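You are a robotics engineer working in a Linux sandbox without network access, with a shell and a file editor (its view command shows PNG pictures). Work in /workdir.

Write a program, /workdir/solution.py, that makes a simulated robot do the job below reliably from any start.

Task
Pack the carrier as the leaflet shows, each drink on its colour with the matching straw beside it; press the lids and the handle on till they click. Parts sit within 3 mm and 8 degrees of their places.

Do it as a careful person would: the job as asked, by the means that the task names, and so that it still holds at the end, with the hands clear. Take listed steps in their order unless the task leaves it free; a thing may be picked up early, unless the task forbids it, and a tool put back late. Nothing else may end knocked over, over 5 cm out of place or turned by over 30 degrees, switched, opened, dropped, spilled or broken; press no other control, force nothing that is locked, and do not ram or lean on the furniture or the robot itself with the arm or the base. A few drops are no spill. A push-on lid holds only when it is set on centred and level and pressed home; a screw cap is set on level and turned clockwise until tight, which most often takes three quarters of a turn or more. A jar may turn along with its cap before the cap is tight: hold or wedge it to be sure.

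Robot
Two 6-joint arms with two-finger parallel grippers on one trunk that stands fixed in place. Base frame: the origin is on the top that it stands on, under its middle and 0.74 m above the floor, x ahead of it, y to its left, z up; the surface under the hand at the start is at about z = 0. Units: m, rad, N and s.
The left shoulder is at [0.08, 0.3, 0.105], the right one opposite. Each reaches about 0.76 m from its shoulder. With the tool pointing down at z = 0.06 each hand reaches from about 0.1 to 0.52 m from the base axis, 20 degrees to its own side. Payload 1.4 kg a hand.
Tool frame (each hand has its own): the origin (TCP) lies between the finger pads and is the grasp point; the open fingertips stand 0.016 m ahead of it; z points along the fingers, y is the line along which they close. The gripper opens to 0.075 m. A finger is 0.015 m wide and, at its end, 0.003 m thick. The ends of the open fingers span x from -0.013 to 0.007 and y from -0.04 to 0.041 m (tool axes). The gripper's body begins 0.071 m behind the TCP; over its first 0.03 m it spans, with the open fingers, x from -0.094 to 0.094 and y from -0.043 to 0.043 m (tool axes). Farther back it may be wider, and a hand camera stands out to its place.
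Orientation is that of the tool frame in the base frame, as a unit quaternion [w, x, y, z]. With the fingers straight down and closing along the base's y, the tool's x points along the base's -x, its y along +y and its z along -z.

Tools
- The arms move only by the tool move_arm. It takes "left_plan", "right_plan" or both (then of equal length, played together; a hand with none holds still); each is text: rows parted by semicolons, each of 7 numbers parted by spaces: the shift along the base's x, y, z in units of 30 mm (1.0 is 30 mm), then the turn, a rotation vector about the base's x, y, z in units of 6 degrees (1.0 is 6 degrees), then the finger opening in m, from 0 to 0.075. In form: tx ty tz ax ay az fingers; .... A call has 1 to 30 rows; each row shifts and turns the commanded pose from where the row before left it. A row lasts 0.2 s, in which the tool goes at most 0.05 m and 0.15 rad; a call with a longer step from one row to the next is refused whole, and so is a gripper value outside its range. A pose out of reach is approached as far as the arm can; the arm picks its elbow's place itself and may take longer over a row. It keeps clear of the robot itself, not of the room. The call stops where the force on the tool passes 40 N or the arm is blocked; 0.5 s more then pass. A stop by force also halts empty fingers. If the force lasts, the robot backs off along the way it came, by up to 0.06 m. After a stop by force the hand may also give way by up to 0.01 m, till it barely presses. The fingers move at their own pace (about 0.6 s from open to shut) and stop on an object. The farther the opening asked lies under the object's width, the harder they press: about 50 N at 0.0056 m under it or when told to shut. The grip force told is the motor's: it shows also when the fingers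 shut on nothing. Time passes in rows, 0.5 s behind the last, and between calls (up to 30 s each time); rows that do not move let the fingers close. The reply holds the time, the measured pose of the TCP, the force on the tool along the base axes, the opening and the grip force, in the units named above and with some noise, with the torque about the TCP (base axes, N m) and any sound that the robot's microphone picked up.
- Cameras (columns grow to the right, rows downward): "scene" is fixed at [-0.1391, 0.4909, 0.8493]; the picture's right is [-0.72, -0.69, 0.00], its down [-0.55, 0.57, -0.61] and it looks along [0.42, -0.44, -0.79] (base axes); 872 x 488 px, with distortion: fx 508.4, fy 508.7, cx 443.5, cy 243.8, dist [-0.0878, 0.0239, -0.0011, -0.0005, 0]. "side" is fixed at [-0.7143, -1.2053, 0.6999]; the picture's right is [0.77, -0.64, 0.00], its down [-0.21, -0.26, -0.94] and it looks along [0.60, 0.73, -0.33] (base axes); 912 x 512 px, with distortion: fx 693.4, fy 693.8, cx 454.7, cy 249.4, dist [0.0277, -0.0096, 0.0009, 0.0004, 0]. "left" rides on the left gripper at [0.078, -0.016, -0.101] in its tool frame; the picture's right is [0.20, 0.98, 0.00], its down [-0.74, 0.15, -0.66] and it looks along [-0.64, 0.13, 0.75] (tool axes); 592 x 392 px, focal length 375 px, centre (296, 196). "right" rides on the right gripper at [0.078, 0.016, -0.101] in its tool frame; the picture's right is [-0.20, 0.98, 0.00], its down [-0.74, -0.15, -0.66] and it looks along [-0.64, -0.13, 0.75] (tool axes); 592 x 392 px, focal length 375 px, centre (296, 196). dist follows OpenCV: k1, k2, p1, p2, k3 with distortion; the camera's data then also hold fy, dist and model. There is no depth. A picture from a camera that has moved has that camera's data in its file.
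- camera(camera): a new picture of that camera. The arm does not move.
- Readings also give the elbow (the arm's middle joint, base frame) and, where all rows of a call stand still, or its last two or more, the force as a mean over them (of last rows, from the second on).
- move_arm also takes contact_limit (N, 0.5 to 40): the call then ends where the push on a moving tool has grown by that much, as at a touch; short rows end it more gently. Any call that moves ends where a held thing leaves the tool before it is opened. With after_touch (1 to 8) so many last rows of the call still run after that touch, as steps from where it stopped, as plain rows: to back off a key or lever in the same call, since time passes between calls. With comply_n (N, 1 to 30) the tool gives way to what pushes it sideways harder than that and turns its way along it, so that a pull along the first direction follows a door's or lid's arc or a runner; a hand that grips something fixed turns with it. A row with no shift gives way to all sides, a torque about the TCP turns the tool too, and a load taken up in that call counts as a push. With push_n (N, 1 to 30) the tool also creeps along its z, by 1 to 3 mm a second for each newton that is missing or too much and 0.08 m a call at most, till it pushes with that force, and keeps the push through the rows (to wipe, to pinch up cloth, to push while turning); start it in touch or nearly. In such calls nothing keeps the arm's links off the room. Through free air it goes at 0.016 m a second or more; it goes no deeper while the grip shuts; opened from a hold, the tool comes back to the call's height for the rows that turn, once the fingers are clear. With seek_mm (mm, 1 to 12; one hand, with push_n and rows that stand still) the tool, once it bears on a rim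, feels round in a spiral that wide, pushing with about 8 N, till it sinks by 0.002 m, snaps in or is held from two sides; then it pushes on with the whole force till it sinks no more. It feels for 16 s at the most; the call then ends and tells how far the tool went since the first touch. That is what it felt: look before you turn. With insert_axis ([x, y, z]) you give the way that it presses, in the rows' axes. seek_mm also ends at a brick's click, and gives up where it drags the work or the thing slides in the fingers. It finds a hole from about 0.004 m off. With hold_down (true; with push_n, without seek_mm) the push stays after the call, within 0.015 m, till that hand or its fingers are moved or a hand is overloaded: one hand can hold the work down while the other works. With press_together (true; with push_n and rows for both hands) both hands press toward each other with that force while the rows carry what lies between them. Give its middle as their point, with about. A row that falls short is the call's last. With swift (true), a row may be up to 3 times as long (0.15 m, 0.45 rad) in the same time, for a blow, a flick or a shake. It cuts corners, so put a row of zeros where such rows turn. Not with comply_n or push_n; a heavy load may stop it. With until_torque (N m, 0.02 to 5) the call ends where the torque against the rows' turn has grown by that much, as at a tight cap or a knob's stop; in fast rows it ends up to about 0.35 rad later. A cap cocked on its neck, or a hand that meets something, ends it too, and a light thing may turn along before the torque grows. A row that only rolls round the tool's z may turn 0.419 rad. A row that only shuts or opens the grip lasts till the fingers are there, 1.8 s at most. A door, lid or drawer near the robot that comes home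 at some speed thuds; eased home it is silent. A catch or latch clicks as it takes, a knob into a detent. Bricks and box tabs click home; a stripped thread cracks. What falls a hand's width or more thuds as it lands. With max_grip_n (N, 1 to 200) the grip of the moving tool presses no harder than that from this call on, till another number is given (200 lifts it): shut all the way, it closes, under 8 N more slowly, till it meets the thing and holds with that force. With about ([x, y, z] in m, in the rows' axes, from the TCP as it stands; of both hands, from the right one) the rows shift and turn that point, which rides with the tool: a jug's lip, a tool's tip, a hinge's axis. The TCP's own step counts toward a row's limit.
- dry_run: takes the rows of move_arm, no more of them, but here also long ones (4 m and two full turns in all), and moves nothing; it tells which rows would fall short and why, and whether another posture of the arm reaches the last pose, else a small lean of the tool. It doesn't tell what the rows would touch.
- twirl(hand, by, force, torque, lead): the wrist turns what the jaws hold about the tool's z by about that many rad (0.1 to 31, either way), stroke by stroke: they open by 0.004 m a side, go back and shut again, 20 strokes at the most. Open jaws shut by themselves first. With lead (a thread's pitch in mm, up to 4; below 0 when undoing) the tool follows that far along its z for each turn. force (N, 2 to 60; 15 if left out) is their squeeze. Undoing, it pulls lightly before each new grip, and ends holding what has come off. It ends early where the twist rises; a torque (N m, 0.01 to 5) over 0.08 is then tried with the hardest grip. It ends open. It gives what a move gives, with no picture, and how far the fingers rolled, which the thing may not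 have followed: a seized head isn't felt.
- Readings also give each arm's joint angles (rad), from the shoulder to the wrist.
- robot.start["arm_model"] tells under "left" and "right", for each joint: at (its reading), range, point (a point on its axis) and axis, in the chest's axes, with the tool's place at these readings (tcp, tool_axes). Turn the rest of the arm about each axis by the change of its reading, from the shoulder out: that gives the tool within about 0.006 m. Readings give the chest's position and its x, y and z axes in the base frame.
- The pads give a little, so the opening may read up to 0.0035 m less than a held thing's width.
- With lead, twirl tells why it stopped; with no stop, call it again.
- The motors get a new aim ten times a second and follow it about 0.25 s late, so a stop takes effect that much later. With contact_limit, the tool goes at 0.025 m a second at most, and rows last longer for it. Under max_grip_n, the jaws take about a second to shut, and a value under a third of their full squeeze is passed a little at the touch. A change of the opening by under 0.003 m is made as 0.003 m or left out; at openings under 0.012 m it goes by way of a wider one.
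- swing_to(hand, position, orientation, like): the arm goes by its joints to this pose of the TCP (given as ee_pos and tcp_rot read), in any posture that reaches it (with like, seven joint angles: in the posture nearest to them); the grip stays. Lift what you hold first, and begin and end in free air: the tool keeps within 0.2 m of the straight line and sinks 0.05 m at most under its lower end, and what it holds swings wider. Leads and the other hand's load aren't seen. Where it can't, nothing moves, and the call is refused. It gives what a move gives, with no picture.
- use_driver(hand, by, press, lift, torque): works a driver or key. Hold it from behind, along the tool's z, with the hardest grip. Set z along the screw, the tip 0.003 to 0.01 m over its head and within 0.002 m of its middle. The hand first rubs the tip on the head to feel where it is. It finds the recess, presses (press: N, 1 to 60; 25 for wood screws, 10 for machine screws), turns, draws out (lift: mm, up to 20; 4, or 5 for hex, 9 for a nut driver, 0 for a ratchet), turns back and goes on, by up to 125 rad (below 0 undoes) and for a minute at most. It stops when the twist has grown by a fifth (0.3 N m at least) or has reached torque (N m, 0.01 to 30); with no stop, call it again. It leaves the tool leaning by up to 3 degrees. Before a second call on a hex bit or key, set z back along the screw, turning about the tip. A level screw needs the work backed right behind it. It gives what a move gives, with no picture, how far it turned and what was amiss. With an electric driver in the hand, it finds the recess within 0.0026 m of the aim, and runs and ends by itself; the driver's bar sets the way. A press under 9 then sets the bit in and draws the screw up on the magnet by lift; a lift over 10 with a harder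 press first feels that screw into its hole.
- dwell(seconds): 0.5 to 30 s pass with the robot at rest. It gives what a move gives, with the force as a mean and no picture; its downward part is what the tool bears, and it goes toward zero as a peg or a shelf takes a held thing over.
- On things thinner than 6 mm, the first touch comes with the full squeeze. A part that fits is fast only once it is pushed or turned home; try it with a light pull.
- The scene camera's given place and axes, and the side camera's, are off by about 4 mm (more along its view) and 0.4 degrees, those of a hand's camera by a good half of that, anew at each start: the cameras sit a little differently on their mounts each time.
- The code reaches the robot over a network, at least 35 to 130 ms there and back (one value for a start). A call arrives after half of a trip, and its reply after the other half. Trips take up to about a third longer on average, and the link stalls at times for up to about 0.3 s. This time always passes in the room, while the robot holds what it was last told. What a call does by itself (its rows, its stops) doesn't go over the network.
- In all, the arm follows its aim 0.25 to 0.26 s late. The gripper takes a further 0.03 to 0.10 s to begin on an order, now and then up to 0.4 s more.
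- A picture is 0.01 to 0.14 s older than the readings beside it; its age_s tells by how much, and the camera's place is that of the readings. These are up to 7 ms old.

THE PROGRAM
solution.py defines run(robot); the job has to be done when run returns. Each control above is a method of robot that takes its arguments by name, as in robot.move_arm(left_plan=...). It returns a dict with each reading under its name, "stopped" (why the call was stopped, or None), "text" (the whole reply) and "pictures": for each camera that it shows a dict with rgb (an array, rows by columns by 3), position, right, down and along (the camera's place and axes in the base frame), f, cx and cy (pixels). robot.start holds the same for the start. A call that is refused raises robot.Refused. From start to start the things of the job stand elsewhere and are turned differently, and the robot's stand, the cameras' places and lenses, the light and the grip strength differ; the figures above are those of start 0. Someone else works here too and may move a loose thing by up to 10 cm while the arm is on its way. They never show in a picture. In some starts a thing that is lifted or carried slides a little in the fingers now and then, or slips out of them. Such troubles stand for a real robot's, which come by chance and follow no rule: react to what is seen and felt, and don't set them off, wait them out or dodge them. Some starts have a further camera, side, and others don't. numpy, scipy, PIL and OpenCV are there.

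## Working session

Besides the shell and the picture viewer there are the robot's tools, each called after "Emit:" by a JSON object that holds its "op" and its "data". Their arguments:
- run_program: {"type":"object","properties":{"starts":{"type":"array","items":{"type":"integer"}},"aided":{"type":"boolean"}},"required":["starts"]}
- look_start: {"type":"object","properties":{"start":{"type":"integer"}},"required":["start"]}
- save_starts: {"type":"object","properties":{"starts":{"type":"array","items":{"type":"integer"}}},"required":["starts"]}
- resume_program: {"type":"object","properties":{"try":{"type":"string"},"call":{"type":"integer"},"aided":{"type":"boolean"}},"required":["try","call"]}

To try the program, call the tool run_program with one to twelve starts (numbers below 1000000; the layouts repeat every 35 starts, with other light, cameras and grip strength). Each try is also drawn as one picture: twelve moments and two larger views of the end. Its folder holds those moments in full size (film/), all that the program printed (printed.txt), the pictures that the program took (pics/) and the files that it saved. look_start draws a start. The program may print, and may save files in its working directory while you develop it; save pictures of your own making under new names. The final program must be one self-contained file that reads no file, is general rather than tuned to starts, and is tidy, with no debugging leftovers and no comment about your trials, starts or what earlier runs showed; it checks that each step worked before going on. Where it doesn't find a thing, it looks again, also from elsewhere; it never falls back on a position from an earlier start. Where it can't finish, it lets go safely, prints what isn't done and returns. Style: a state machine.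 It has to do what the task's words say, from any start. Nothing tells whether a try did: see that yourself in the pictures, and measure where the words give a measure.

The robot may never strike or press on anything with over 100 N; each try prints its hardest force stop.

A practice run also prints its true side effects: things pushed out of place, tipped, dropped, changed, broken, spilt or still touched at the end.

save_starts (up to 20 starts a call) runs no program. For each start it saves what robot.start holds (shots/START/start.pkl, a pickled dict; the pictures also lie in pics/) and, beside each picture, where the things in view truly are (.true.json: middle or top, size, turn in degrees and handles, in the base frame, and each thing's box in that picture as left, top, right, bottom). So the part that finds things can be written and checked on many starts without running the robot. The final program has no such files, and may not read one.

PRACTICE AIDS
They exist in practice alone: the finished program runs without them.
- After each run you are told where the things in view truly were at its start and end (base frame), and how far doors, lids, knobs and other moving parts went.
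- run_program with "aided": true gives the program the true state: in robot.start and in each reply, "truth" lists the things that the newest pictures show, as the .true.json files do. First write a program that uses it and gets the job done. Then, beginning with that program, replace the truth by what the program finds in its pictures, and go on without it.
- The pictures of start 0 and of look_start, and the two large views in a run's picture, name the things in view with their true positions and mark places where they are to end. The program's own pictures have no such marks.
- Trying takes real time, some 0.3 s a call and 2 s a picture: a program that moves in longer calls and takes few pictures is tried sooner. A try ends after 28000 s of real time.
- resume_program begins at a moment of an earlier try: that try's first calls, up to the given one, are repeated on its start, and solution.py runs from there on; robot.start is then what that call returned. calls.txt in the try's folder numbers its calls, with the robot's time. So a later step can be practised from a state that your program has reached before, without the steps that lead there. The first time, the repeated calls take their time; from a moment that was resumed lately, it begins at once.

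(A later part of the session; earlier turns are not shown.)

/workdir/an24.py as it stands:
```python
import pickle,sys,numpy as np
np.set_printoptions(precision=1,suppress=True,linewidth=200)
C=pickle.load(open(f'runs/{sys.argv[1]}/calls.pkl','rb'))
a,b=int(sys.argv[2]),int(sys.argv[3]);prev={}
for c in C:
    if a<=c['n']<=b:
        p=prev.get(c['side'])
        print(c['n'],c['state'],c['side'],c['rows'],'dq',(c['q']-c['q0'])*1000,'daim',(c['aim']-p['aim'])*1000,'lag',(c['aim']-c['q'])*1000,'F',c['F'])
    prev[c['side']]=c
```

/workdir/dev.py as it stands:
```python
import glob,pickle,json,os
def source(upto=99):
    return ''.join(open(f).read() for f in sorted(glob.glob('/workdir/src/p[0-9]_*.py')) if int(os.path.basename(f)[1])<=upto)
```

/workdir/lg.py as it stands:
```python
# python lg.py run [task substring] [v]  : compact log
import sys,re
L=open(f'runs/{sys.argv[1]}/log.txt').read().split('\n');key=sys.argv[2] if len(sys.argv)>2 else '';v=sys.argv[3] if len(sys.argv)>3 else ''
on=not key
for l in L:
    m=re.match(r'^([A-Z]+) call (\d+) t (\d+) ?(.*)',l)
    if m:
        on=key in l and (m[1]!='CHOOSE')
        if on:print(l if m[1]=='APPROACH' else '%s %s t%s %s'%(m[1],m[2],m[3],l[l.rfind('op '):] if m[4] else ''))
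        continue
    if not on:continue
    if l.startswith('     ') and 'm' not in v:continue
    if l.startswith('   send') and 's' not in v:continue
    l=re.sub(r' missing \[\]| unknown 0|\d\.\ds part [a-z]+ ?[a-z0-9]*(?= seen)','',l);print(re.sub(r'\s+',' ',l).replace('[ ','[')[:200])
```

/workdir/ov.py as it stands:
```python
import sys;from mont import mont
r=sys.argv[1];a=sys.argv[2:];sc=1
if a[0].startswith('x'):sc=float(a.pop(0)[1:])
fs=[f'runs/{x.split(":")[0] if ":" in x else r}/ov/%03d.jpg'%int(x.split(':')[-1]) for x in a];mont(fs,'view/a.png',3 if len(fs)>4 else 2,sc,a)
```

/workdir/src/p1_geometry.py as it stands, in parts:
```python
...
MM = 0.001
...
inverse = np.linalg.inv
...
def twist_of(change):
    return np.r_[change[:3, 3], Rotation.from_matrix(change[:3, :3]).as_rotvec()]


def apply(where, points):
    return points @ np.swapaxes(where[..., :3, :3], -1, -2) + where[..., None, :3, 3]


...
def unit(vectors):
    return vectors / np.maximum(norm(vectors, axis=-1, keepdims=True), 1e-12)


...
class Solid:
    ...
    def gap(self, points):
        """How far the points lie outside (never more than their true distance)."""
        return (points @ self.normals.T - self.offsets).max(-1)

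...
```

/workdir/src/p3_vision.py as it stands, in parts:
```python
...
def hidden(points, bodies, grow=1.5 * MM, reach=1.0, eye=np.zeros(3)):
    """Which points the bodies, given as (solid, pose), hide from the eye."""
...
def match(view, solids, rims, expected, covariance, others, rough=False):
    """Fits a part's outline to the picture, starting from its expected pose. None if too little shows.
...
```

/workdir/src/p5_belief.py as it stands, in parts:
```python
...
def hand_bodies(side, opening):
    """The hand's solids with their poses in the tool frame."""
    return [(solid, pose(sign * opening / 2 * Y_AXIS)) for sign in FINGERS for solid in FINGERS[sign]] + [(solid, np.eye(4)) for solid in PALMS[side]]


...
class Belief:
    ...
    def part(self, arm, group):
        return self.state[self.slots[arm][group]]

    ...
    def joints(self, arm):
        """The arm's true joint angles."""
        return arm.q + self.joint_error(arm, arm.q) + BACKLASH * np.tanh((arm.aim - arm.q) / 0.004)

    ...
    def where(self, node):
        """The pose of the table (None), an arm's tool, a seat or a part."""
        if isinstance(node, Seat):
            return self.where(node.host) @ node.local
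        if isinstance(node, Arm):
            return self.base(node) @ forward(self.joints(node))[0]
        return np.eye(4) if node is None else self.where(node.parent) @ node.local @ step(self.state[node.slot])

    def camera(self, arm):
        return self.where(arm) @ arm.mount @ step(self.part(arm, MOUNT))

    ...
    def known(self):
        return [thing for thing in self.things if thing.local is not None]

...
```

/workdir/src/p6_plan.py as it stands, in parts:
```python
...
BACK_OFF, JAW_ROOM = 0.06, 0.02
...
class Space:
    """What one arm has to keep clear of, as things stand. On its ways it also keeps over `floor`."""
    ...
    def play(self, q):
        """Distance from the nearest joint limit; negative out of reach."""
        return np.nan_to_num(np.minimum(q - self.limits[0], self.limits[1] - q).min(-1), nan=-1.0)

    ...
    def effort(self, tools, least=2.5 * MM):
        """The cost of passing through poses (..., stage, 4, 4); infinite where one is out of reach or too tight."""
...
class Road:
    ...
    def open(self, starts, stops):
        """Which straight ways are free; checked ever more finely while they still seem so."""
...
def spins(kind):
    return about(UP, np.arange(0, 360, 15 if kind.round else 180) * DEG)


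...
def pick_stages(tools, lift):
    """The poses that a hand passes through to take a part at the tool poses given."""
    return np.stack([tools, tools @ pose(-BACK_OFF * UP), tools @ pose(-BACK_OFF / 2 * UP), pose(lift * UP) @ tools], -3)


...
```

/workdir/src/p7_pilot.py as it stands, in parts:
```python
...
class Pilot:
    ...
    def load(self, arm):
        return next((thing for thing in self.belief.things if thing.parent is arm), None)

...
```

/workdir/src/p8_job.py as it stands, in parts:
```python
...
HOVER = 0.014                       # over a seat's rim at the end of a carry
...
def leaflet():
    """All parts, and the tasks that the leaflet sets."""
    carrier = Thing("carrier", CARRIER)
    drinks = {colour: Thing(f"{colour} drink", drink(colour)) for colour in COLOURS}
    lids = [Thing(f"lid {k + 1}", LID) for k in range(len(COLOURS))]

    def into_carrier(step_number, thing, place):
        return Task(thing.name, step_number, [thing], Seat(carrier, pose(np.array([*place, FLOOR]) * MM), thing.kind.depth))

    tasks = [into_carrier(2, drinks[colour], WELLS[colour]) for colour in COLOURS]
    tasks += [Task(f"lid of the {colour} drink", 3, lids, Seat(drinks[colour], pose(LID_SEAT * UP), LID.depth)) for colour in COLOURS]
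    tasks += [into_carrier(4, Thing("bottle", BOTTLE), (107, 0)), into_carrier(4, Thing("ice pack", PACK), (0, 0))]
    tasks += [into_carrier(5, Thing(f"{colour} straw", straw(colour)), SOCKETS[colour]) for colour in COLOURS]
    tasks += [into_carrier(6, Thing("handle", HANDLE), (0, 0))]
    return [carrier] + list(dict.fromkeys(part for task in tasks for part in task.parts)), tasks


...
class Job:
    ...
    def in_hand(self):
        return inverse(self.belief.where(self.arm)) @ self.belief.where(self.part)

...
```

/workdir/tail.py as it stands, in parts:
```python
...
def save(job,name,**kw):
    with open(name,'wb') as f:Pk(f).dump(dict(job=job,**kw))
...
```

```bash
cd /workdir && python an24.py 012_start7 256 272; python - <<'E'
import pickle,numpy as np
np.set_printoptions(precision=1,suppress=True,linewidth=200)
C=pickle.load(open('/workdir/runs/012_start7/calls.pkl','rb'))
for c in C:
    if c['n'] in(258,260,269,270):print(c['n'],np.degrees(c['q']))
E
python ov.py 012_start7 76 77 78 81
```

```text
257 CARRY left 9 dq [  10.3 -284.8   20.5  160.9  -36.9   70.9] daim [  22.5 -279.7   49.9  163.   -38.7   88.5] lag [  8.3 -24.2   6.2  23.3 -11.6   6.3] F [ 2.5 -6.1  0.9]
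258 CARRY left 22 dq [  696.9 -1135.1   968.6   220.7   -28.     21. ] daim [  703.  -1118.9   969.8   216.5   -29.5    20.4] lag [ 14.4  -8.    7.4  19.2 -13.1   5.8] F [ 1.4 -1.7  2.3]
260 ALIGN left 6 dq [ -3.  -50.6  63.3 -26.6   4.  -11.7] daim [ -1.2 -49.1  67.6 -66.7   0.  -14.6] lag [ 12.   -7.3  11.9 -18.5 -13.1  -1.8] F [ 0.5 -0.9  3.3]
262 ALIGN left 1 dq [-4.9 19.5  4.2 -0.3  3.4  6.1] daim [ 0.  34.1  0.   0.   0.  26.8] lag [ 11.8   5.7   7.7 -13.7 -11.3  13.9] F [-0.3 -0.8  2.1]
263 ALIGN left 1 dq [  1.8 -29.7  -0.2  -0.5  -0.2  -2.1] daim [  3.  -38.5   0.    0.    0.  -25.7] lag [ 13.   -3.1   7.9 -13.1 -11.2  -9.7] F [ 1.1 -1.1  2.6]
264 ALIGN left 1 dq [ 3.3 23.   2.3 -0.4 -0.5 -4.1] daim [ 3.  32.6  0.   0.   0.  -4. ] lag [ 12.7   6.5   5.6 -12.7 -10.7  -9.6] F [-0.2 -1.1  2.3]
265 ALIGN left 1 dq [ -3.7 -23.1  -0.3  -0.5   2.1   2. ] daim [  0.  -35.9   0.    0.    0.   21.9] lag [ 16.4  -6.4   5.9 -12.2 -12.9  10.3] F [ 0.3 -1.   1. ]
266 ALIGN left 1 dq [ 0.2 22.6  0.9  0.4  0.1  0.1] daim [ 3.  33.6  0.   0.   0.   0. ] lag [ 19.2   4.7   5.  -12.6 -13.   10.2] F [-0.4  0.   1.6]
267 ALIGN left 1 dq [  4.5 -23.   -0.6  -0.7  10.4  -6.9] daim [  0.  -33.5   0.    0.   31.  -24.8] lag [ 14.7  -5.8   5.6 -11.9   7.6  -7.6] F [-0.1 -0.2  0.3]
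268 ALIGN left 1 dq [  2.5  21.2   0.2  -0.1  10.6 -16.1] daim [  0.   34.6   0.    0.    0.  -17. ] lag [ 12.2   7.5   5.4 -11.8  -3.   -8.6] F [-0.7  0.4  2.1]
269 ALIGN left 1 dq [-27.2 -16.2   0.2   0.5   1.1  -8.2] daim [-28.7 -30.7   0.    0.    0.    0. ] lag [ 10.7  -6.9   5.2 -12.3  -4.2  -0.4] F [1.3 1.4 0.5]
270 INSERT left 9 dq [ -5.8  85.1  -7.  -33.4  17.8   0.1] daim [  0.  107.2   0.    0.    0.    0. ] lag [ 16.5  15.1  12.3  21.  -21.9  -0.5] F [-3.1  0.9  3.9]
258 [-12.  -44.5 138.4  39.2  11.3 -12.6]
260 [-11.9 -47.4 142.   37.5  11.3 -13. ]
269 [-13.  -47.6 142.4  37.1  12.6 -14.4]
270 [-13.3 -42.7 142.   35.2  13.6 -14.4]
```

View /workdir/view/a.png

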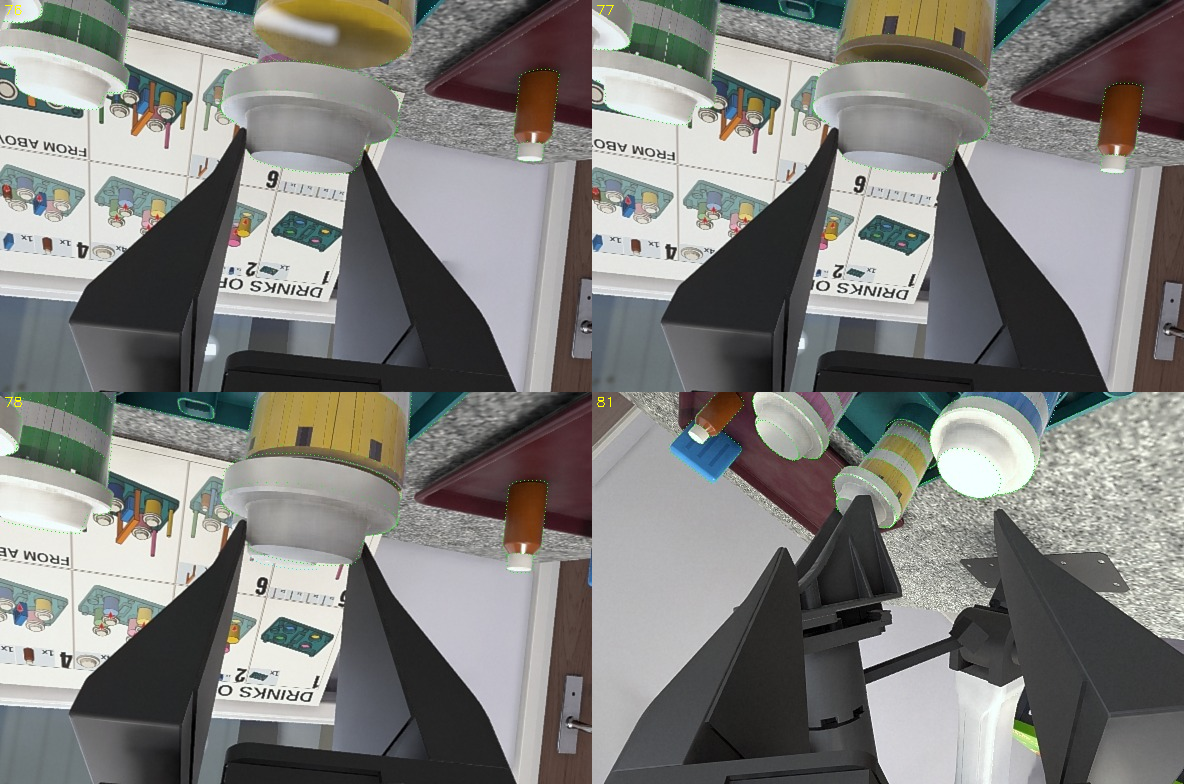

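```bash
cd /workdir && cat > sm.py <<'E'
# python sm.py runs... : per task state sequence
import sys,re
AB=dict(APPROACH='A',GRASP='G',LIFT='l',CARRY='c',ALIGN='a',INSERT='I',PRESS='P',RELEASE='R',CHECK='k',RECOVER='!',LET_GO='X',SURVEY='s',INSPECT='N',FINISH='F',CHOOSE='',RAISE='')
for r in sys.argv[1:]:
    out=[];cur=None
    for l in open(f'runs/{r}/log.txt'):
        m=re.match(r'^([A-Z_]+) call (\d+) t (\d+) ?(.*)',l)
        if m:
            if m[1]=='APPROACH':
                k=re.match(r'(.*) (left|right) lean (-?\d+)',m[4]);n=k[1].replace('lid of the ','L-').replace(' drink','').replace(' straw','/')
                out.append(f'{n}:{k[2][0]}{k[3]}{"*" if "SPOT" in m[4] else ""} ')
            if not out:out.append('')
            out[-1]+=AB[m[1]]
        elif 'heard: snap' in l:out[-1]+='+'
        elif 'Traceback' in l:out[-1]+='CRASH'
    out=[re.sub(r's{4,}',lambda m:'s%d'%len(m[0]),o).replace('AGlcaI','.').replace('Rks','') for o in out]
    print(r,' | '.join(out))
E
python sm.py 012_start29 012_start7 012_start10 012_start1; python lg.py 012_start7 "yellow straw" | head -40;  python lg.py 012_start7 "handle" s | head -70
```

```text
012_start29 s9 | blue:l15 .aI | green:l7 . | yellow:l15 .aIaIaI!scaIaIaIaI!scaIaIaIaI!scaI | pink:l7 . | yellow:l22 . | L-blue:r22 .P+ | L-green:l30 .aIP+ | L-yellow:r15 .P+ | L-pink:r15 .P+ | bottle:l15 . | ice pack:l15 . | blue/:r38 .aIaIaI!scaIaIaIaI!scaIaIaI | green/:r38 .aIaIaI!scaIaI | yellow/:r22 . | pink/:r15 .aI | handle:r22* . | handle:l53 .aIP | handle:l22 AGP+NF
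012_start7 s12 | green:l15 . | pink:l7 . | blue:l7 . | yellow:l7 . | L-green:l15 .P+ | L-pink:l15 .P+ | L-blue:l15 .P+ | L-yellow:l15 A!sss | L-yellow:l45 .aIP!scaIaIaIP41 | bottle:l-0 . | ice pack:l22 . | green/:l30 . | pink/:l45 . | blue/:r22 .aIaIaI!scaIaIaI | yellow/:l45 AG!ss | yellow/:l45 AG!ss | yellow/:l45 AG!ss | yellow/:l45 AG!ss | yellow/:l45 AG!ss | yellow/:l45 AG!ss | yellow/:l45 . | handle:r75 AGlc!sc!sc!scaI8 | handle:r75 AGlc
012_start10 s11 | pink:l7 . | green:l7 . | yellow:l7 . | blue:l7 . | L-pink:l15 .P+ | L-green:l15 .P+ | L-yellow:l15 .P+ | L-blue:l15 .P+ | ice pack:l15 . | bottle:l-0 . | pink/:l45 .aIaI | green/:l30 . | yellow/:l45 . | blue/:r22 . | handle:l68 .P | handle:l15 AGP+NF
012_start1 s13 | green:l22 . | pink:l15 . | blue:l15 .aIaIaI | yellow:l7 . | L-green:r22 .P+ | L-pink:l30 .P+ | L-blue:r22 .P+ | L-yellow:r30 .P+ | bottle:l22 . | ice pack:l22 . | green/:r30 . | pink/:r53 .aIaIaI!scaIaIaIaI!scaIaIaIaI!scaI | blue/:r-15 . | yellow/:r38 .aIaIaI!scaIaIaIaI!scaIaI | pink/:r53 .aIaIaI!scaIaIaIaI!scaIaIaIaI!scaI | pink/:r53 AG!ss | pink/:r60 .aIaIaI!scaIaIaIaI!scaIaIaIaI!scaI | handle:r38 .aIaIaI
APPROACH call 658 t 1057 yellow straw left lean 45 grip (0, 0, 70)  op 22.9
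 look 203 left seen 1 true [473. -132. 78.] tilt 0 yaw -91.0 err-vs-host [-1.7 -1.1 0.4] missing ['lid 2']
 look 204 left seen 1 true [473. -132. 78.] tilt 0 yaw -91.0 err-vs-host [-1.7 -1.1 0.4] missing ['lid 2']
GRASP 667 t1080 op 31.9
 look 205 left seen 0 true [473. -132. 78.] tilt 0 yaw -91.0 err-vs-host [-1.7 -1.1 0.3] missing ['lid 2', 'yellow straw']
SETBACK the part isn't between the fingers
RECOVER 668 t1080 op 31.9
SURVEY 671 t1084 op 41.8
 look 206 left seen 1 true [473. -132. 78.] tilt 0 yaw -91.0 err-vs-host [-1.6 -1.1 0.3] missing ['lid 2']
SURVEY 674 t1090 op 41.8
APPROACH call 674 t 1090 yellow straw left lean 45 grip (0, 0, 70)  op 41.8
 look 207 left seen 1 true [473. -132. 78.] tilt 0 yaw -91.0 err-vs-host [-1.5 -1.1 0.3] missing ['lid 2']
 look 208 left seen 1 true [473. -132. 78.] tilt 0 yaw -91.0 err-vs-host [-1.5 -1.1 0.3] missing ['lid 2']
GRASP 680 t1101 op 31.9
 look 209 left seen 0 true [473. -132. 78.] tilt 0 yaw -91.0 err-vs-host [-1.5 -1.1 0.3] missing ['lid 2', 'yellow straw']
SETBACK the part isn't between the fingers
RECOVER 681 t1101 op 31.9
SURVEY 684 t1106 op 41.8
 look 210 left seen 1 true [473. -132. 78.] tilt 0 yaw -91.0 err-vs-host [-1.6 -1.2 0.3] missing ['lid 2']
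SURVEY 687 t1113 op 41.8
APPROACH call 687 t 1113 yellow straw left lean 45 grip (0, 0, 70)  op 41.8
 look 211 left seen 1 true [473. -132. 78.] tilt 0 yaw -91.0 err-vs-host [-1.5 -1.2 0.3] missing ['lid 2']
 look 212 left seen 1 true [473. -132. 78.] tilt 0 yaw -91.0 err-vs-host [-1.5 -1.2 0.3] missing ['lid 2']
GRASP 693 t1124 op 31.9
 look 213 left seen 0 true [473. -132. 78.] tilt 0 yaw -91.0 err-vs-host [-1.5 -1.2 0.3] missing ['lid 2', 'yellow straw']
SETBACK the part isn't between the fingers
RECOVER 694 t1124 op 31.9
SURVEY 697 t1129 op 41.8
 look 214 left seen 1 true [473. -132. 78.] tilt 0 yaw -91.0 err-vs-host [-1.5 -1.2 0.3] missing ['lid 2']
SURVEY 700 t1133 op 41.8
APPROACH call 700 t 1133 yellow straw left lean 45 grip (0, 0, 100)  op 41.8
 look 215 left seen 1 true [473. -132. 78.] tilt 0 yaw -91.0 err-vs-host [-1.5 -1.2 0.3] missing ['lid 2']
 look 216 left seen 1 true [473. -132. 78.] tilt 0 yaw -91.0 err-vs-host [-1.5 -1.2 0.3] missing ['lid 2']
GRASP 706 t1142 op 31.9
 look 217 left seen 0 true [473. -132. 78.] tilt 0 yaw -91.0 err-vs-host [-1.5 -1.2 0.3] missing ['lid 2', 'yellow straw']
SETBACK the part isn't between the fingers
RECOVER 707 t1142 op 31.9
SURVEY 710 t1147 op 41.8
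 look 218 left seen 1 true [473. -132. 78.] tilt 0 yaw -91.0 err-vs-host [-1.6 -1.1 0.3] missing ['lid 2']
SURVEY 714 t1153 op 41.8
APPROACH call 770 t 1255 handle right lean 75 grip (0, 25, 134)  op 23.3
 look 236 right seen 1 true [382. -201. 73.] tilt 18 yaw -91.0 err-vs-host [-1.1 -1. -0.7] missing ['lid 2']
 look 237 right seen 1 true [382. -201. 73.] tilt 18 yaw -91.0 err-vs-host [-1.2 -1. -0.7] missing ['lid 2']
GRASP 778 t1273 op 38.3
 look 238 right seen 1 true [382. -201. 73.] tilt 18 yaw -91.0 err-vs-host [-1.3 -1.1 -0.7]
 settle 8 steps [0. 2.2 6.9] [-0. -1.3 0.2] -> [-0.4 0.5 -1.8] [-0.2 0.6 -0. ] 1.1
LIFT 788 t1280 op 17.2
 send 8 tcp [354.2 -223.8 165. ] lag [3.1 -7.4 -31.9 18.3 -1.7 6.5] F [0.6 1.1 -4.9] op 17.2
 look 239 right seen 1 true [381. -204. 104.] tilt 18 yaw -91.0 err-vs-host [-0.5 -1.3 0.8] | off [408.7 14.6 28.8] tilt 17.9 doubt [1.1 1.9 1. ]
CARRY 790 t1283 op 17.2
SETBACK no way to the seat
RECOVER 790 t1283 op 17.2
SURVEY 792 t1285 op 17.2
CARRY 792 t1285 op 17.2
SETBACK no way to the seat
RECOVER 792 t1285 op 17.2
SURVEY 794 t1287 op 17.2
CARRY 794 t1287 op 17.2
SETBACK no way to the seat
RECOVER 794 t1287 op 17.2
SURVEY 796 t1290 op 17.2
CARRY 796 t1290 op 17.2
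ALIGN 797 t1291 op 17.2
 look 240 right seen 1 true [382. -205. 102.] tilt 18 yaw -91.0 err-vs-host [-1.4 -0.3 0.3] | off [6.2 0.4 29.5] tilt 0.4 doubt [2.9 4.6 1.2]
 look 241 right seen 1 true [382. -205. 92.] tilt 18 yaw -91.0 err-vs-host [-0.8 -1.1 1. ] | off [3. -1.8 21. ] tilt 1.1 doubt [2.9 4.5 1.2]
 settle 8 steps [-0.1 4.1 -0.9] [-0.1 -0.4 0.6] -> [0.2 -0.6 4.4] [-0.3 -1. 0.1] 2.4
INSERT 808 t1300 op 17.2
 send 6 tcp [357.2 -220.2 136.9] lag [9.8 5.1 -0.5 -10.7 -15.3 -11.2] F [-0.9 -1.3 1.3] op 17.2
 send 8 tcp [355.3 -222. 134.3] lag [12.1 -10.5 13.2 -29.2 -22.7 -14.5] F [0.5 -0.6 2.7] op 17.2
 look 242 right seen 1 true [383. -201. 73.] tilt 18 yaw -90.0 err-vs-host [-0.8 -1.8 1.8] | off [0.8 -1.9 2.6] tilt 0.7 doubt [2.9 4.5 1.2]
RELEASE 811 t1304 op 17.2
 send 1 tcp [356.5 -221.9 137.9] lag [11.3 -8.7 11.8 -13.2 -20.9 -12.5] F [2.2 -0.5 2.5] op 37.2
 send 17 tcp [299. -228.1 159.8] lag [26.1 2.9 -14.7 22.2 -33.9 7.5] F [2.9 -1.7 -1.3] op 37.2
CHECK 813 t1309 op 37.2
 look 243 right seen 1 true [384. -202. 73.] tilt 18 yaw -90.0 err-vs-host [-0.4 -1.1 -1.3]
SETBACK set down, to be gripped anew
SURVEY 814 t1309 op 37.2
APPROACH call 814 t 1309 handle right lean 75 grip (0, 25, 134)  op 37.2
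 look 244 right seen 1 true [384. -202. 73.] tilt 18 yaw -90.0 err-vs-host [-0.4 -0.9 -1.3]
 look 245 right seen 1 true [384. -202. 73.] tilt 18 yaw -90.0 err-vs-host [-1.4 -1.2 -0.8]
GRASP 820 t1326 op 37.2
 look 246 right seen 1 true [384. -202. 73.] tilt 18 yaw -90.0 err-vs-host [-1.2 -1.3 -0.5]
 settle 6 steps [1.4 1. 7.6] [0.3 -1.1 0.4] -> [-1.7 0.2 1. ] [-0.2 0.5 -0.2] 1.2
LIFT 828 t1332 op 17.2
 send 9 tcp [356. -224.6 164.3] lag [5.1 -8.1 -29.8 8.2 -19.7 -10.7] F [1.3 1.5 -4.1] op 17.2
 look 247 right seen 1 true [383. -204. 105.] tilt 19 yaw -90.0 err-vs-host [-0.1 -2.8 2.3] | off [409.9 17.5 31.5] tilt 18.4 doubt [1.1 1.7 0.9]
CARRY 830 t1334 op 17.2
SETBACK no way to the seat
```

```bash
cd /workdir && cat an17.py; OMP_NUM_THREADS=1 timeout 500 python an17.py 012_start7 012_start29 012_start1 012_start10 | grep -v slid | head -60
```

```text
# disturbances: slides in hand, things moved (truth-based)
from rp import *
for run in sys.argv[1:]:
    prev={};held={};out=[]
    for f in sorted(glob.glob(f'runs/{run}/st/look*.pkl')):
        d=load(f);j=d['job'];b=j.belief;k=int(f[-7:-4])
        for t in b.known():
            x,e=nearest(b,t,d['truth'])
            if x is None or norm(e)>.12:continue
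            c=np.array(x['centre'])
            if isinstance(t.parent,Arm):
                p=apply(inverse(b.where(t.parent)),c[None])[0]
                if t.name in held and norm(p-held[t.name])>.004:out.append(f'L{k} {t.name} slid {(p-held[t.name])*1000} tilt {x["tilt"]}')
                held[t.name]=p;prev.pop(t.name,0)
            elif t.kind.name in('carrier','bottle','ice pack','handle') or norm(e)<.02 or t is j.part:
                held.pop(t.name,0)
                if t.name in prev and norm(c-prev[t.name])>.004:out.append(f'L{k} {t.name} moved {(c-prev[t.name])*1000} (task {j.task and j.task.name})')
                prev[t.name]=c
    print(run);print('\n'.join('   '+o for o in out[:14]))
012_start7
   L69 lid 2 moved [ 66. -23.   0.] (task lid of the yellow drink)
   L74 pink straw moved [ 6. -3.  0.] (task lid of the yellow drink)
   L74 handle moved [  1. -19.  -1.] (task lid of the yellow drink)
   L94 yellow drink moved [-4.  1. -1.] (task lid of the yellow drink)
   L95 yellow drink moved [-4.  1. -1.] (task lid of the yellow drink)
012_start29
012_start1
012_start10
```

```bash
cd /workdir && python ov.py 012_start7 69 70 72 73 74 75; python an24.py 012_start7 242 250; ls runs/012_start7/film | head -20
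```

```text
243 APPROACH left 1 dq [-2.8  4.8 -2.2  1.5  2.8  0.2] daim [0. 0. 0. 0. 0. 0.] lag [ -6.7  14.5 -13.7  -8.   12.9   2.9] F [-2.7  5.2 -4.9]
244 APPROACH left 22 dq [   38.9   216.1   353.8  -780.9    -1.6 -1941.9] daim [   52.9   215.2   373.2  -779.9   -24.1 -1959.9] lag [  7.3  13.6   5.8  -7.   -9.6 -15.1] F [-0.2 -0.8  2.4]
246 APPROACH left 7 dq [ 16.2  90.  -55.4 -27.4 -13.1   9.7] daim [ 17.7  91.8 -71.1 -43.7 -12.8  30.5] lag [  7.5  16.2 -11.3 -19.6  -8.3   3.5] F [-4.4  5.8 -0.5]
248 APPROACH left 7 dq [ 16.1  94.6 -72.3 -27.7  -9.2  10.8] daim [ 18.   97.9 -69.8 -32.5 -12.9  13.8] lag [  8.   20.1  -9.6 -21.7 -11.3   3.3] F [-5.5  6.4  1.4]
250 GRASP left 1 dq [-1.2  7.3 -5.9 -7.2 11.9 -2.7] daim [  0.    4.    0.   -5.   36.1 -12.5] lag [  7.8  18.   -4.9 -18.6  14.9  -9.2] F [-4.   5.2  0.5]
00_0s.png
01_47s.png
02_98s.png
03_141s.png
04_204s.png
05_314s.png
06_430s.png
07_673s.png
08_791s.png
09_926s.png
10_1144s.png
11_1335s.png
```

View /workdir/view/a.png

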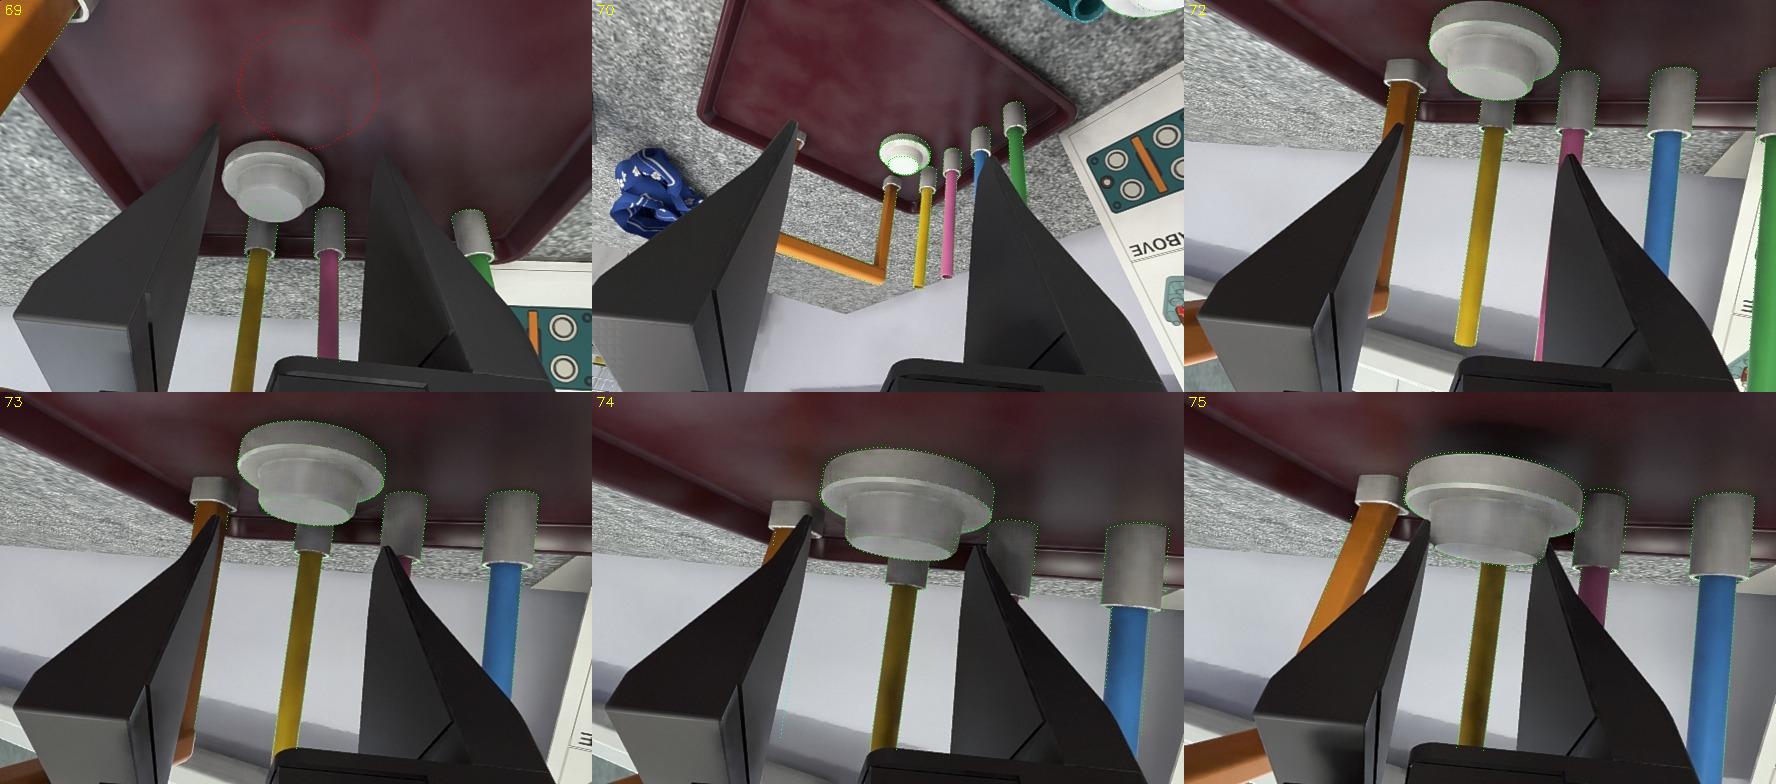

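```bash
cd /workdir && cat rp.py | head -30; cat > an26.py <<'E'
from rp import *
d=load(f'runs/{sys.argv[1]}/st/look{int(sys.argv[2]):03d}.pkl');j=d['job'];b=j.belief;arm=[a for a in j.arms if a.side==d['side']][0]
T=b.where(arm);print('tool',T[:3,3]*1000,'z',T[:3,2],'x',T[:3,0],'q',np.degrees(b.joints(arm)))
for t in b.known():
    if t.parent is arm or t is j.part:continue
    P=np.vstack([apply(b.where(t),s.skin) for s in t.solids]);L=apply(inverse(T),P)
    g=np.array([s.gap(apply(inverse(w),L)) for s,w in hand_bodies(arm.side,arm.opening)])
    k,i=np.unravel_index(g.argmin(),g.shape)
    if g.min()<.04:print(t.name,'gap %.1f'%(g.min()*1000),'body',k,'at',L[i]*1000,'world',P[i]*1000)
E
python an26.py 012_start7 74; python an26.py 012_start7 73
```

```text
# replay a run's looks with the current vision code.  python rp.py run [v] ; import for helpers
from dev import source
import glob,sys,os
exec(source(9));exec(open('devlib.py').read());exec(open('tail.py').read())
def events(run):
    E=[]
    for f in sorted(glob.glob(f'runs/{run}/st/*.pkl')):
        nm=os.path.basename(f)
        if nm.startswith('look') or nm.split('_')[1][:-4] in('LIFT','RELEASE'):
            d=load(f);d['name']=nm;E.append(d)
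    return sorted(E,key=lambda d:(d['n'],'state' in d))
def replay(run,upto=10**9):
    E=events(run);j0=E[0]['job'];arms=j0.arms;things,tasks=leaflet();b=Belief(arms,things);N={t.name:t for t in things}
    for d in E:
        j=d['job']
        for a,o in zip(arms,j.arms):a.q,a.aim,a.opening=o.q.copy(),o.aim.copy(),o.opening
        part=task=None
        if j.part is not None and j.part.local is not None:
            part=N[j.part.name];task=next(t for t in tasks if t.name==j.task.name)
            if part.kind is LID:
                c=[t for t in b.known() if t.kind is LID];part=min(c,key=lambda t:norm(b.where(t)[:3,3]-j.belief.where(j.part)[:3,3])) if c else None
            task.part=part
        if 'state' in d:
            arm=arms[j.arms.index(j.arm)]
            if part is None or part.local is None:continue
            if d['state']=='LIFT':b.take(part,arm,j.plan.grip);b.leave_stand(part)
            else:b.give(part,task.host,task.local)
            continue
        arm=next(a for a in arms if a.side==d['side']);arm.shoot=lambda:d['pic'];b.heed=[part,b.carrier]
        if b.looks>=upto:return
tool [ 421.4 -119.6   33.8] z [ 0.6 -0.4 -0.7] x [-0.6  0.4 -0.7] q [-53.1  37.5  84.8  15.9  15.5 -16.6]
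blue straw gap 32.0 body 3 at [-57.8  86.6 -52.7] world [468.4 -47.2 112.4]
yellow straw gap 23.5 body 4 at [-105.3   17.   -47.2] world [ 465.2 -126.4  141.6]
pink straw gap 5.7 body 4 at [-97.3  49.8 -70.6] world [462.7 -86.9 152.7]
handle gap 7.5 body 1 at [-70.5 -60.9 -63.9] world [ 394.1 -174.9  128.4]
tool [ 403.3 -108.6   52.4] z [ 0.6 -0.4 -0.7] x [-0.6  0.4 -0.7] q [-54.1  32.1  88.9  17.5  16.1 -17.3]
blue straw gap 33.7 body 3 at [-80.5  86.9 -45. ] world [469.1 -47.3 141.7]
pink straw gap 26.3 body 4 at [-98.9  49.6 -42.7] world [462.7 -86.9 152.7]
handle gap 11.7 body 1 at [-68.9 -64.9 -49.6] world [ 382.  -172.   135.7]
```

```bash
cd /workdir && cat > an27.py <<'E'
from rp import *
for k in map(int,sys.argv[2:]):
    d=load(f'runs/{sys.argv[1]}/st/look{k:03d}.pkl')
    print(k,[(x['name'][:12],(np.array(x['centre'])*1000).astype(int).tolist(),x['tilt']) for x in d['truth'] if any(w in x['name'] for w in('straw','handle','tray'))])
E
python an27.py 012_start7 69 72 73 74 75 ; python - <<'E'
from PIL import Image
im=Image.open('/workdir/runs/012_start7/ov/081.jpg').crop((120,60,340,330)).resize((880,1080),Image.LANCZOS);im.save('/workdir/view/a.png')
E
```

```text
69 [('wide straw', [470, -85, 78], 0), ('wide straw', [470, 5, 78], 0), ('wide straw', [470, -130, 78], 0), ('wide straw', [470, -40, 78], 0), ('carrier hand', [380, -180, 74], 0)]
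72 [('wide straw', [470, -85, 78], 0), ('wide straw', [470, 5, 78], 0), ('wide straw', [470, -130, 78], 0), ('wide straw', [470, -40, 78], 0), ('carrier hand', [380, -180, 74], 0)]
73 [('wide straw', [470, -85, 78], 0), ('wide straw', [470, 5, 78], 0), ('wide straw', [470, -130, 78], 0), ('wide straw', [470, -40, 78], 0), ('carrier hand', [380, -180, 74], 0)]
74 [('wide straw', [476, -88, 78], 4), ('wide straw', [472, 4, 78], 0), ('wide straw', [472, -131, 78], 0), ('wide straw', [472, -41, 78], 0), ('carrier hand', [381, -199, 73], 17)]
75 [('wide straw', [473, -87, 78], 0), ('wide straw', [474, 3, 78], 0), ('wide straw', [473, -132, 78], 0), ('wide straw', [474, -42, 78], 0), ('carrier hand', [383, -201, 73], 18)]
```

View /workdir/view/a.png

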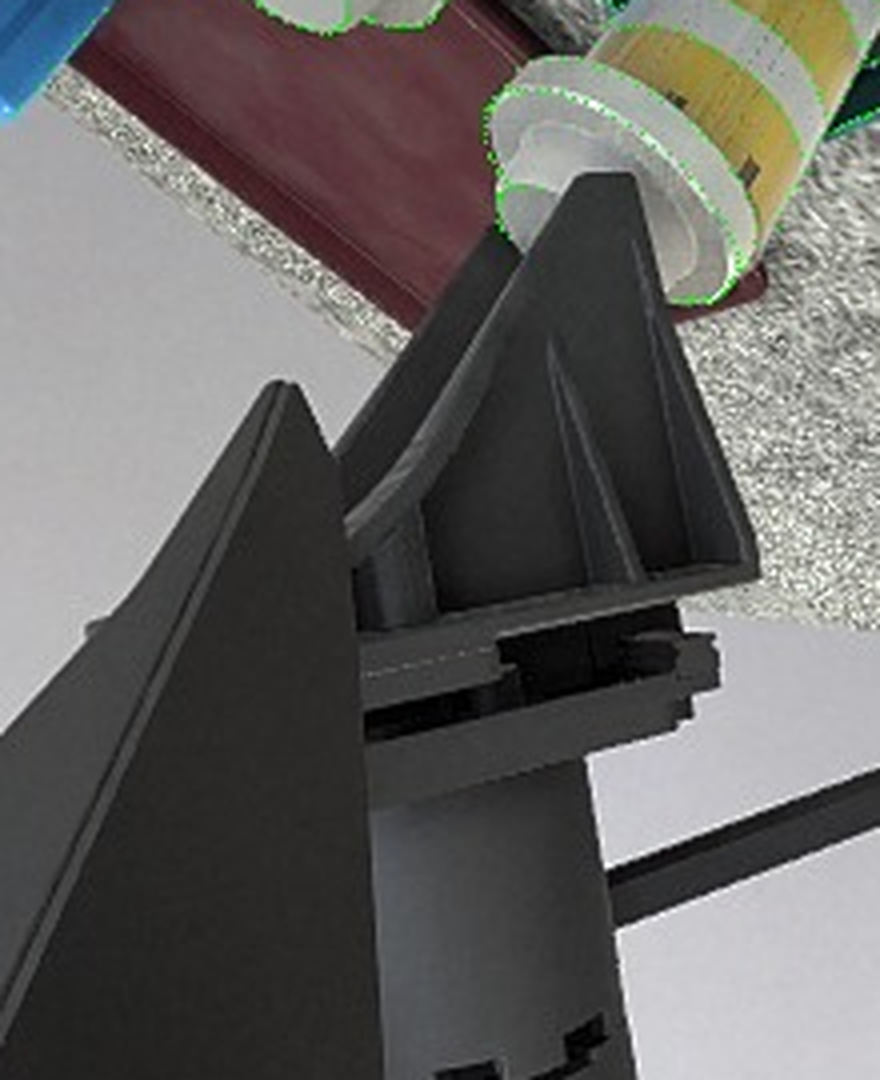

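```bash
cd /workdir && cat > an28.py <<'E'
from rp import *
C=[]
for f in sorted(glob.glob('runs/012_start*/st/look*.pkl')):
    d=load(f);j=d['job'];b=j.belief;arm=[a for a in j.arms if a.side==d['side']][0];o=[a for a in j.arms if a is not arm][0]
    T=inverse(b.camera(arm))@b.where(o);P=apply(T,np.array([[-.094,.05,-.07],[-.094,-.05,-.07],[0.01,.05,-.07],[0.01,-.05,-.07],[-.094,0,-.1]]))
    px=P[:,:2]/P[:,2:]*375+[296,196]
    if P[:,2].min()>.05 and (px>0).all() and (px<[592,392]).all():
        own=hidden(P,[(s,inverse(b.camera(arm))@b.where(arm)@w) for s,w in hand_bodies(arm.side,arm.opening)[:5]],0.002)
        if own.sum()<=1:C.append((f,own.sum(),P[:,2].mean(),-unit(T[:3,3])@T[:3,:3]))
for c in C:print(c[0],c[1],'%.2f'%c[2],c[3].round(2))
E
OMP_NUM_THREADS=1 timeout 550 python an28.py | head -50
```

```text
runs/012_start1/st/look175.pkl 1 0.25 [ 0.2 -1.  -0.1]
runs/012_start29/st/look018.pkl 1 0.26 [-0.3 -0.9 -0.1]
runs/012_start7/st/look085.pkl 1 0.27 [-0.4 -0.9 -0. ]
```

```bash
cd /workdir && cat > an29.py <<'E'
from rp import *
ims=[]
for f in sys.argv[1:]:
    d=load(f);j=d['job'];b=j.belief;arm=[a for a in j.arms if a.side==d['side']][0];o=[a for a in j.arms if a is not arm][0]
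    T=inverse(b.camera(arm))@b.where(o);K=4
    im=cv2.resize((255*(np.asarray(d['pic']['rgb'])/255.)**.55).astype(np.uint8)[...,::-1],None,fx=K,fy=K,interpolation=cv2.INTER_CUBIC).copy()
    pr=lambda P:((P[:,:2]/P[:,2:]*d['pic']['f']+[d['pic']['cx'],d['pic']['cy']])*K)
    for n,(s,w) in enumerate(hand_bodies(o.side,o.opening)):
        cv2.polylines(im,[cv2.convexHull(pr(apply(T@w,s.corners)).astype(np.int32))],True,(0,255,0) if n<4 else (0,255,255),1)
    c=pr(apply(T,np.array([[-.02,0,-.06]])))[0].astype(int);im=np.pad(im,((500,500),(500,500),(0,0)))
    ims.append(im[c[1]+50:c[1]+950,c[0]+75:c[0]+925])
cv2.imwrite('view/a.png',np.hstack(ims))
E
python an29.py runs/012_start29/st/look018.pkl runs/012_start7/st/look085.pkl
```

```text
(no output)
```

View /workdir/view/a.png

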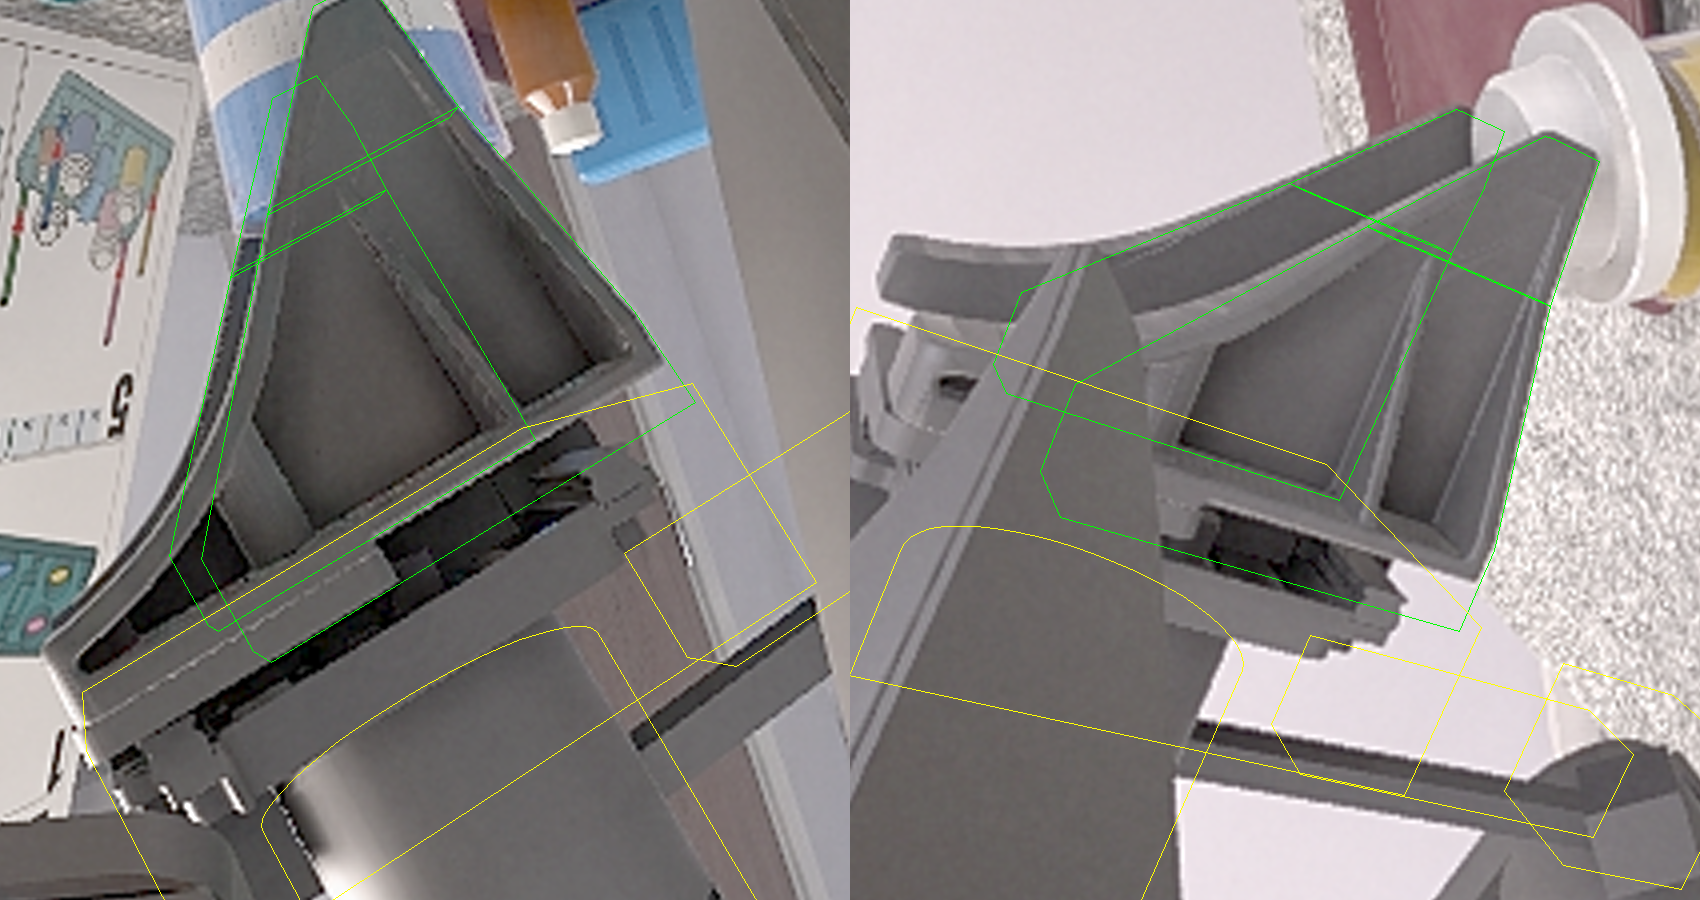

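```bash
cd /workdir && cat > an30.py <<'E'
from rp import *
def bp(f,pts):
    d=load(f);j=d['job'];b=j.belief;arm=[a for a in j.arms if a.side==d['side']][0];o=[a for a in j.arms if a is not arm][0]
    T=inverse(b.camera(arm))@b.where(o);K=4;c0=np.array([d['pic']['cx'],d['pic']['cy']]);F=d['pic']['f']
    c=((apply(T,np.array([[-.02,0,-.06]]))[0]));c=((c[:2]/c[2]*F+c0)*K).astype(int);Ti=inverse(T);print(o.side,o.opening)
    for (u,v,y) in pts:
        px=(np.array([u+c[0]+75-500,v+c[1]+50-500])/K-c0)/F;r=Ti[:3,:3]@np.r_[px,1];s=(y*MM-Ti[1,3])/r[1];print((u,v),(Ti[:3,3]+s*r)*1000)
bp('runs/012_start29/st/look018.pkl',[(45,652,-49),(85,745,-45),(200,500,-45),(150,575,-47),(100,620,-49),(230,400,-40),(665,362,-51),(648,495,-43),(635,740,-16),(815,605,-16),(850,680,-16),(655,770,-16),(120,805,-43),(555,612,-10),(280,790,0)])
bp('runs/012_start7/st/look085.pkl',[(895-850,237,20),(880-850,290,20),(1100-850,240,20),(1000-850,245,20),(1200-850,210,20),(1290-850,180,20),(1197-850,722,-16),(1180-850,775,-16),(1520-850,775,-16),(1600-850,742,-16),(1690-850,755,-16),(1440-850,895,-16)])
E
python an30.py
```

```text
left 0.0515
(45, 652) [-92.6 -49.  -54.2]
(85, 745) [-93.8 -45.  -68.1]
(200, 500) [-63.3 -45.  -47. ]
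(150, 575) [-74.9 -47.  -52.5]
(100, 620) [-83.9 -49.  -54.2]
(230, 400) [-51.6 -40.  -36.4]
(665, 362) [  6.6 -51.  -63.7]
(648, 495) [ -3.7 -43.  -79.8]
(635, 740) [ -17.9  -16.  -115.6]
(815, 605) [  20.8  -16.  -113.5]
(850, 680) [  19.1  -16.  -126.3]
(655, 770) [ -17.6  -16.  -121.1]
(120, 805) [-93.5 -43.  -77.7]
(555, 612) [-17.  -10.  -93.3]
(280, 790) [-71.2   0.  -95.7]
left 0.0396
(45, 237) [-95.1  20.  -49.2]
(30, 290) [-94.2  20.  -59.2]
(250, 240) [-61.5  20.  -36.5]
(150, 245) [-77.9  20.  -44. ]
(350, 210) [-46.1  20.  -24. ]
(440, 180) [-31.9  20.  -11.8]
(347, 722) [ -19.3  -16.  -110.6]
(330, 775) [ -18.1  -16.  -121.6]
(670, 775) [  53.1  -16.  -106.2]
(750, 742) [ 68.6 -16.  -94.9]
(840, 755) [ 92.9 -16.  -92.6]
(590, 895) [  47.5  -16.  -136.3]
```

```bash
cd /workdir && python ov.py 012_start7 x1.5 205 217; cat > an31.py <<'E'
from rp import *
d=load(sys.argv[1]);j=d['job'];b=j.belief
space = Space(b, j.arm, j.arm.opening + JAW_ROOM / 2, ignore=[j.part])
turns, height = spins(j.part.kind), j.goal.depth + HOVER
for nm,ih in(('now',j.in_hand()),('plan',inverse(j.plan.hold))):
  T=pick_stages(b.where(j.goal) @ turns @ inverse(ih), height)
  print(nm,space.effort(T,least=0.0),space.play(space.joints(T)).round(3),np.degrees(space.joints(T)[:,0]))
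print(twist_of(j.plan.hold@j.in_hand())*1000)
E
python an31.py runs/012_start7/st/0790_CARRY.pkl
```

```text
now [inf inf] [[-1.  -1.  -1.  -1. ]
 [ 0.3  0.3  0.3  0.3]] [[  50.6    nan    nan    nan   44.4 -166.9]
 [  79.8   46.7   58.2   31.9  -68.7   44.7]]
plan [inf inf] [[-1.  -1.  -1.  -1. ]
 [ 0.3  0.3  0.3  0.3]] [[  50.6    nan    nan    nan   44.5 -165.9]
 [  79.8   47.8   55.6   35.6  -68.4   46.9]]
[-0.1  2.5 -1.6 14.4 -0.1 -7. ]
```

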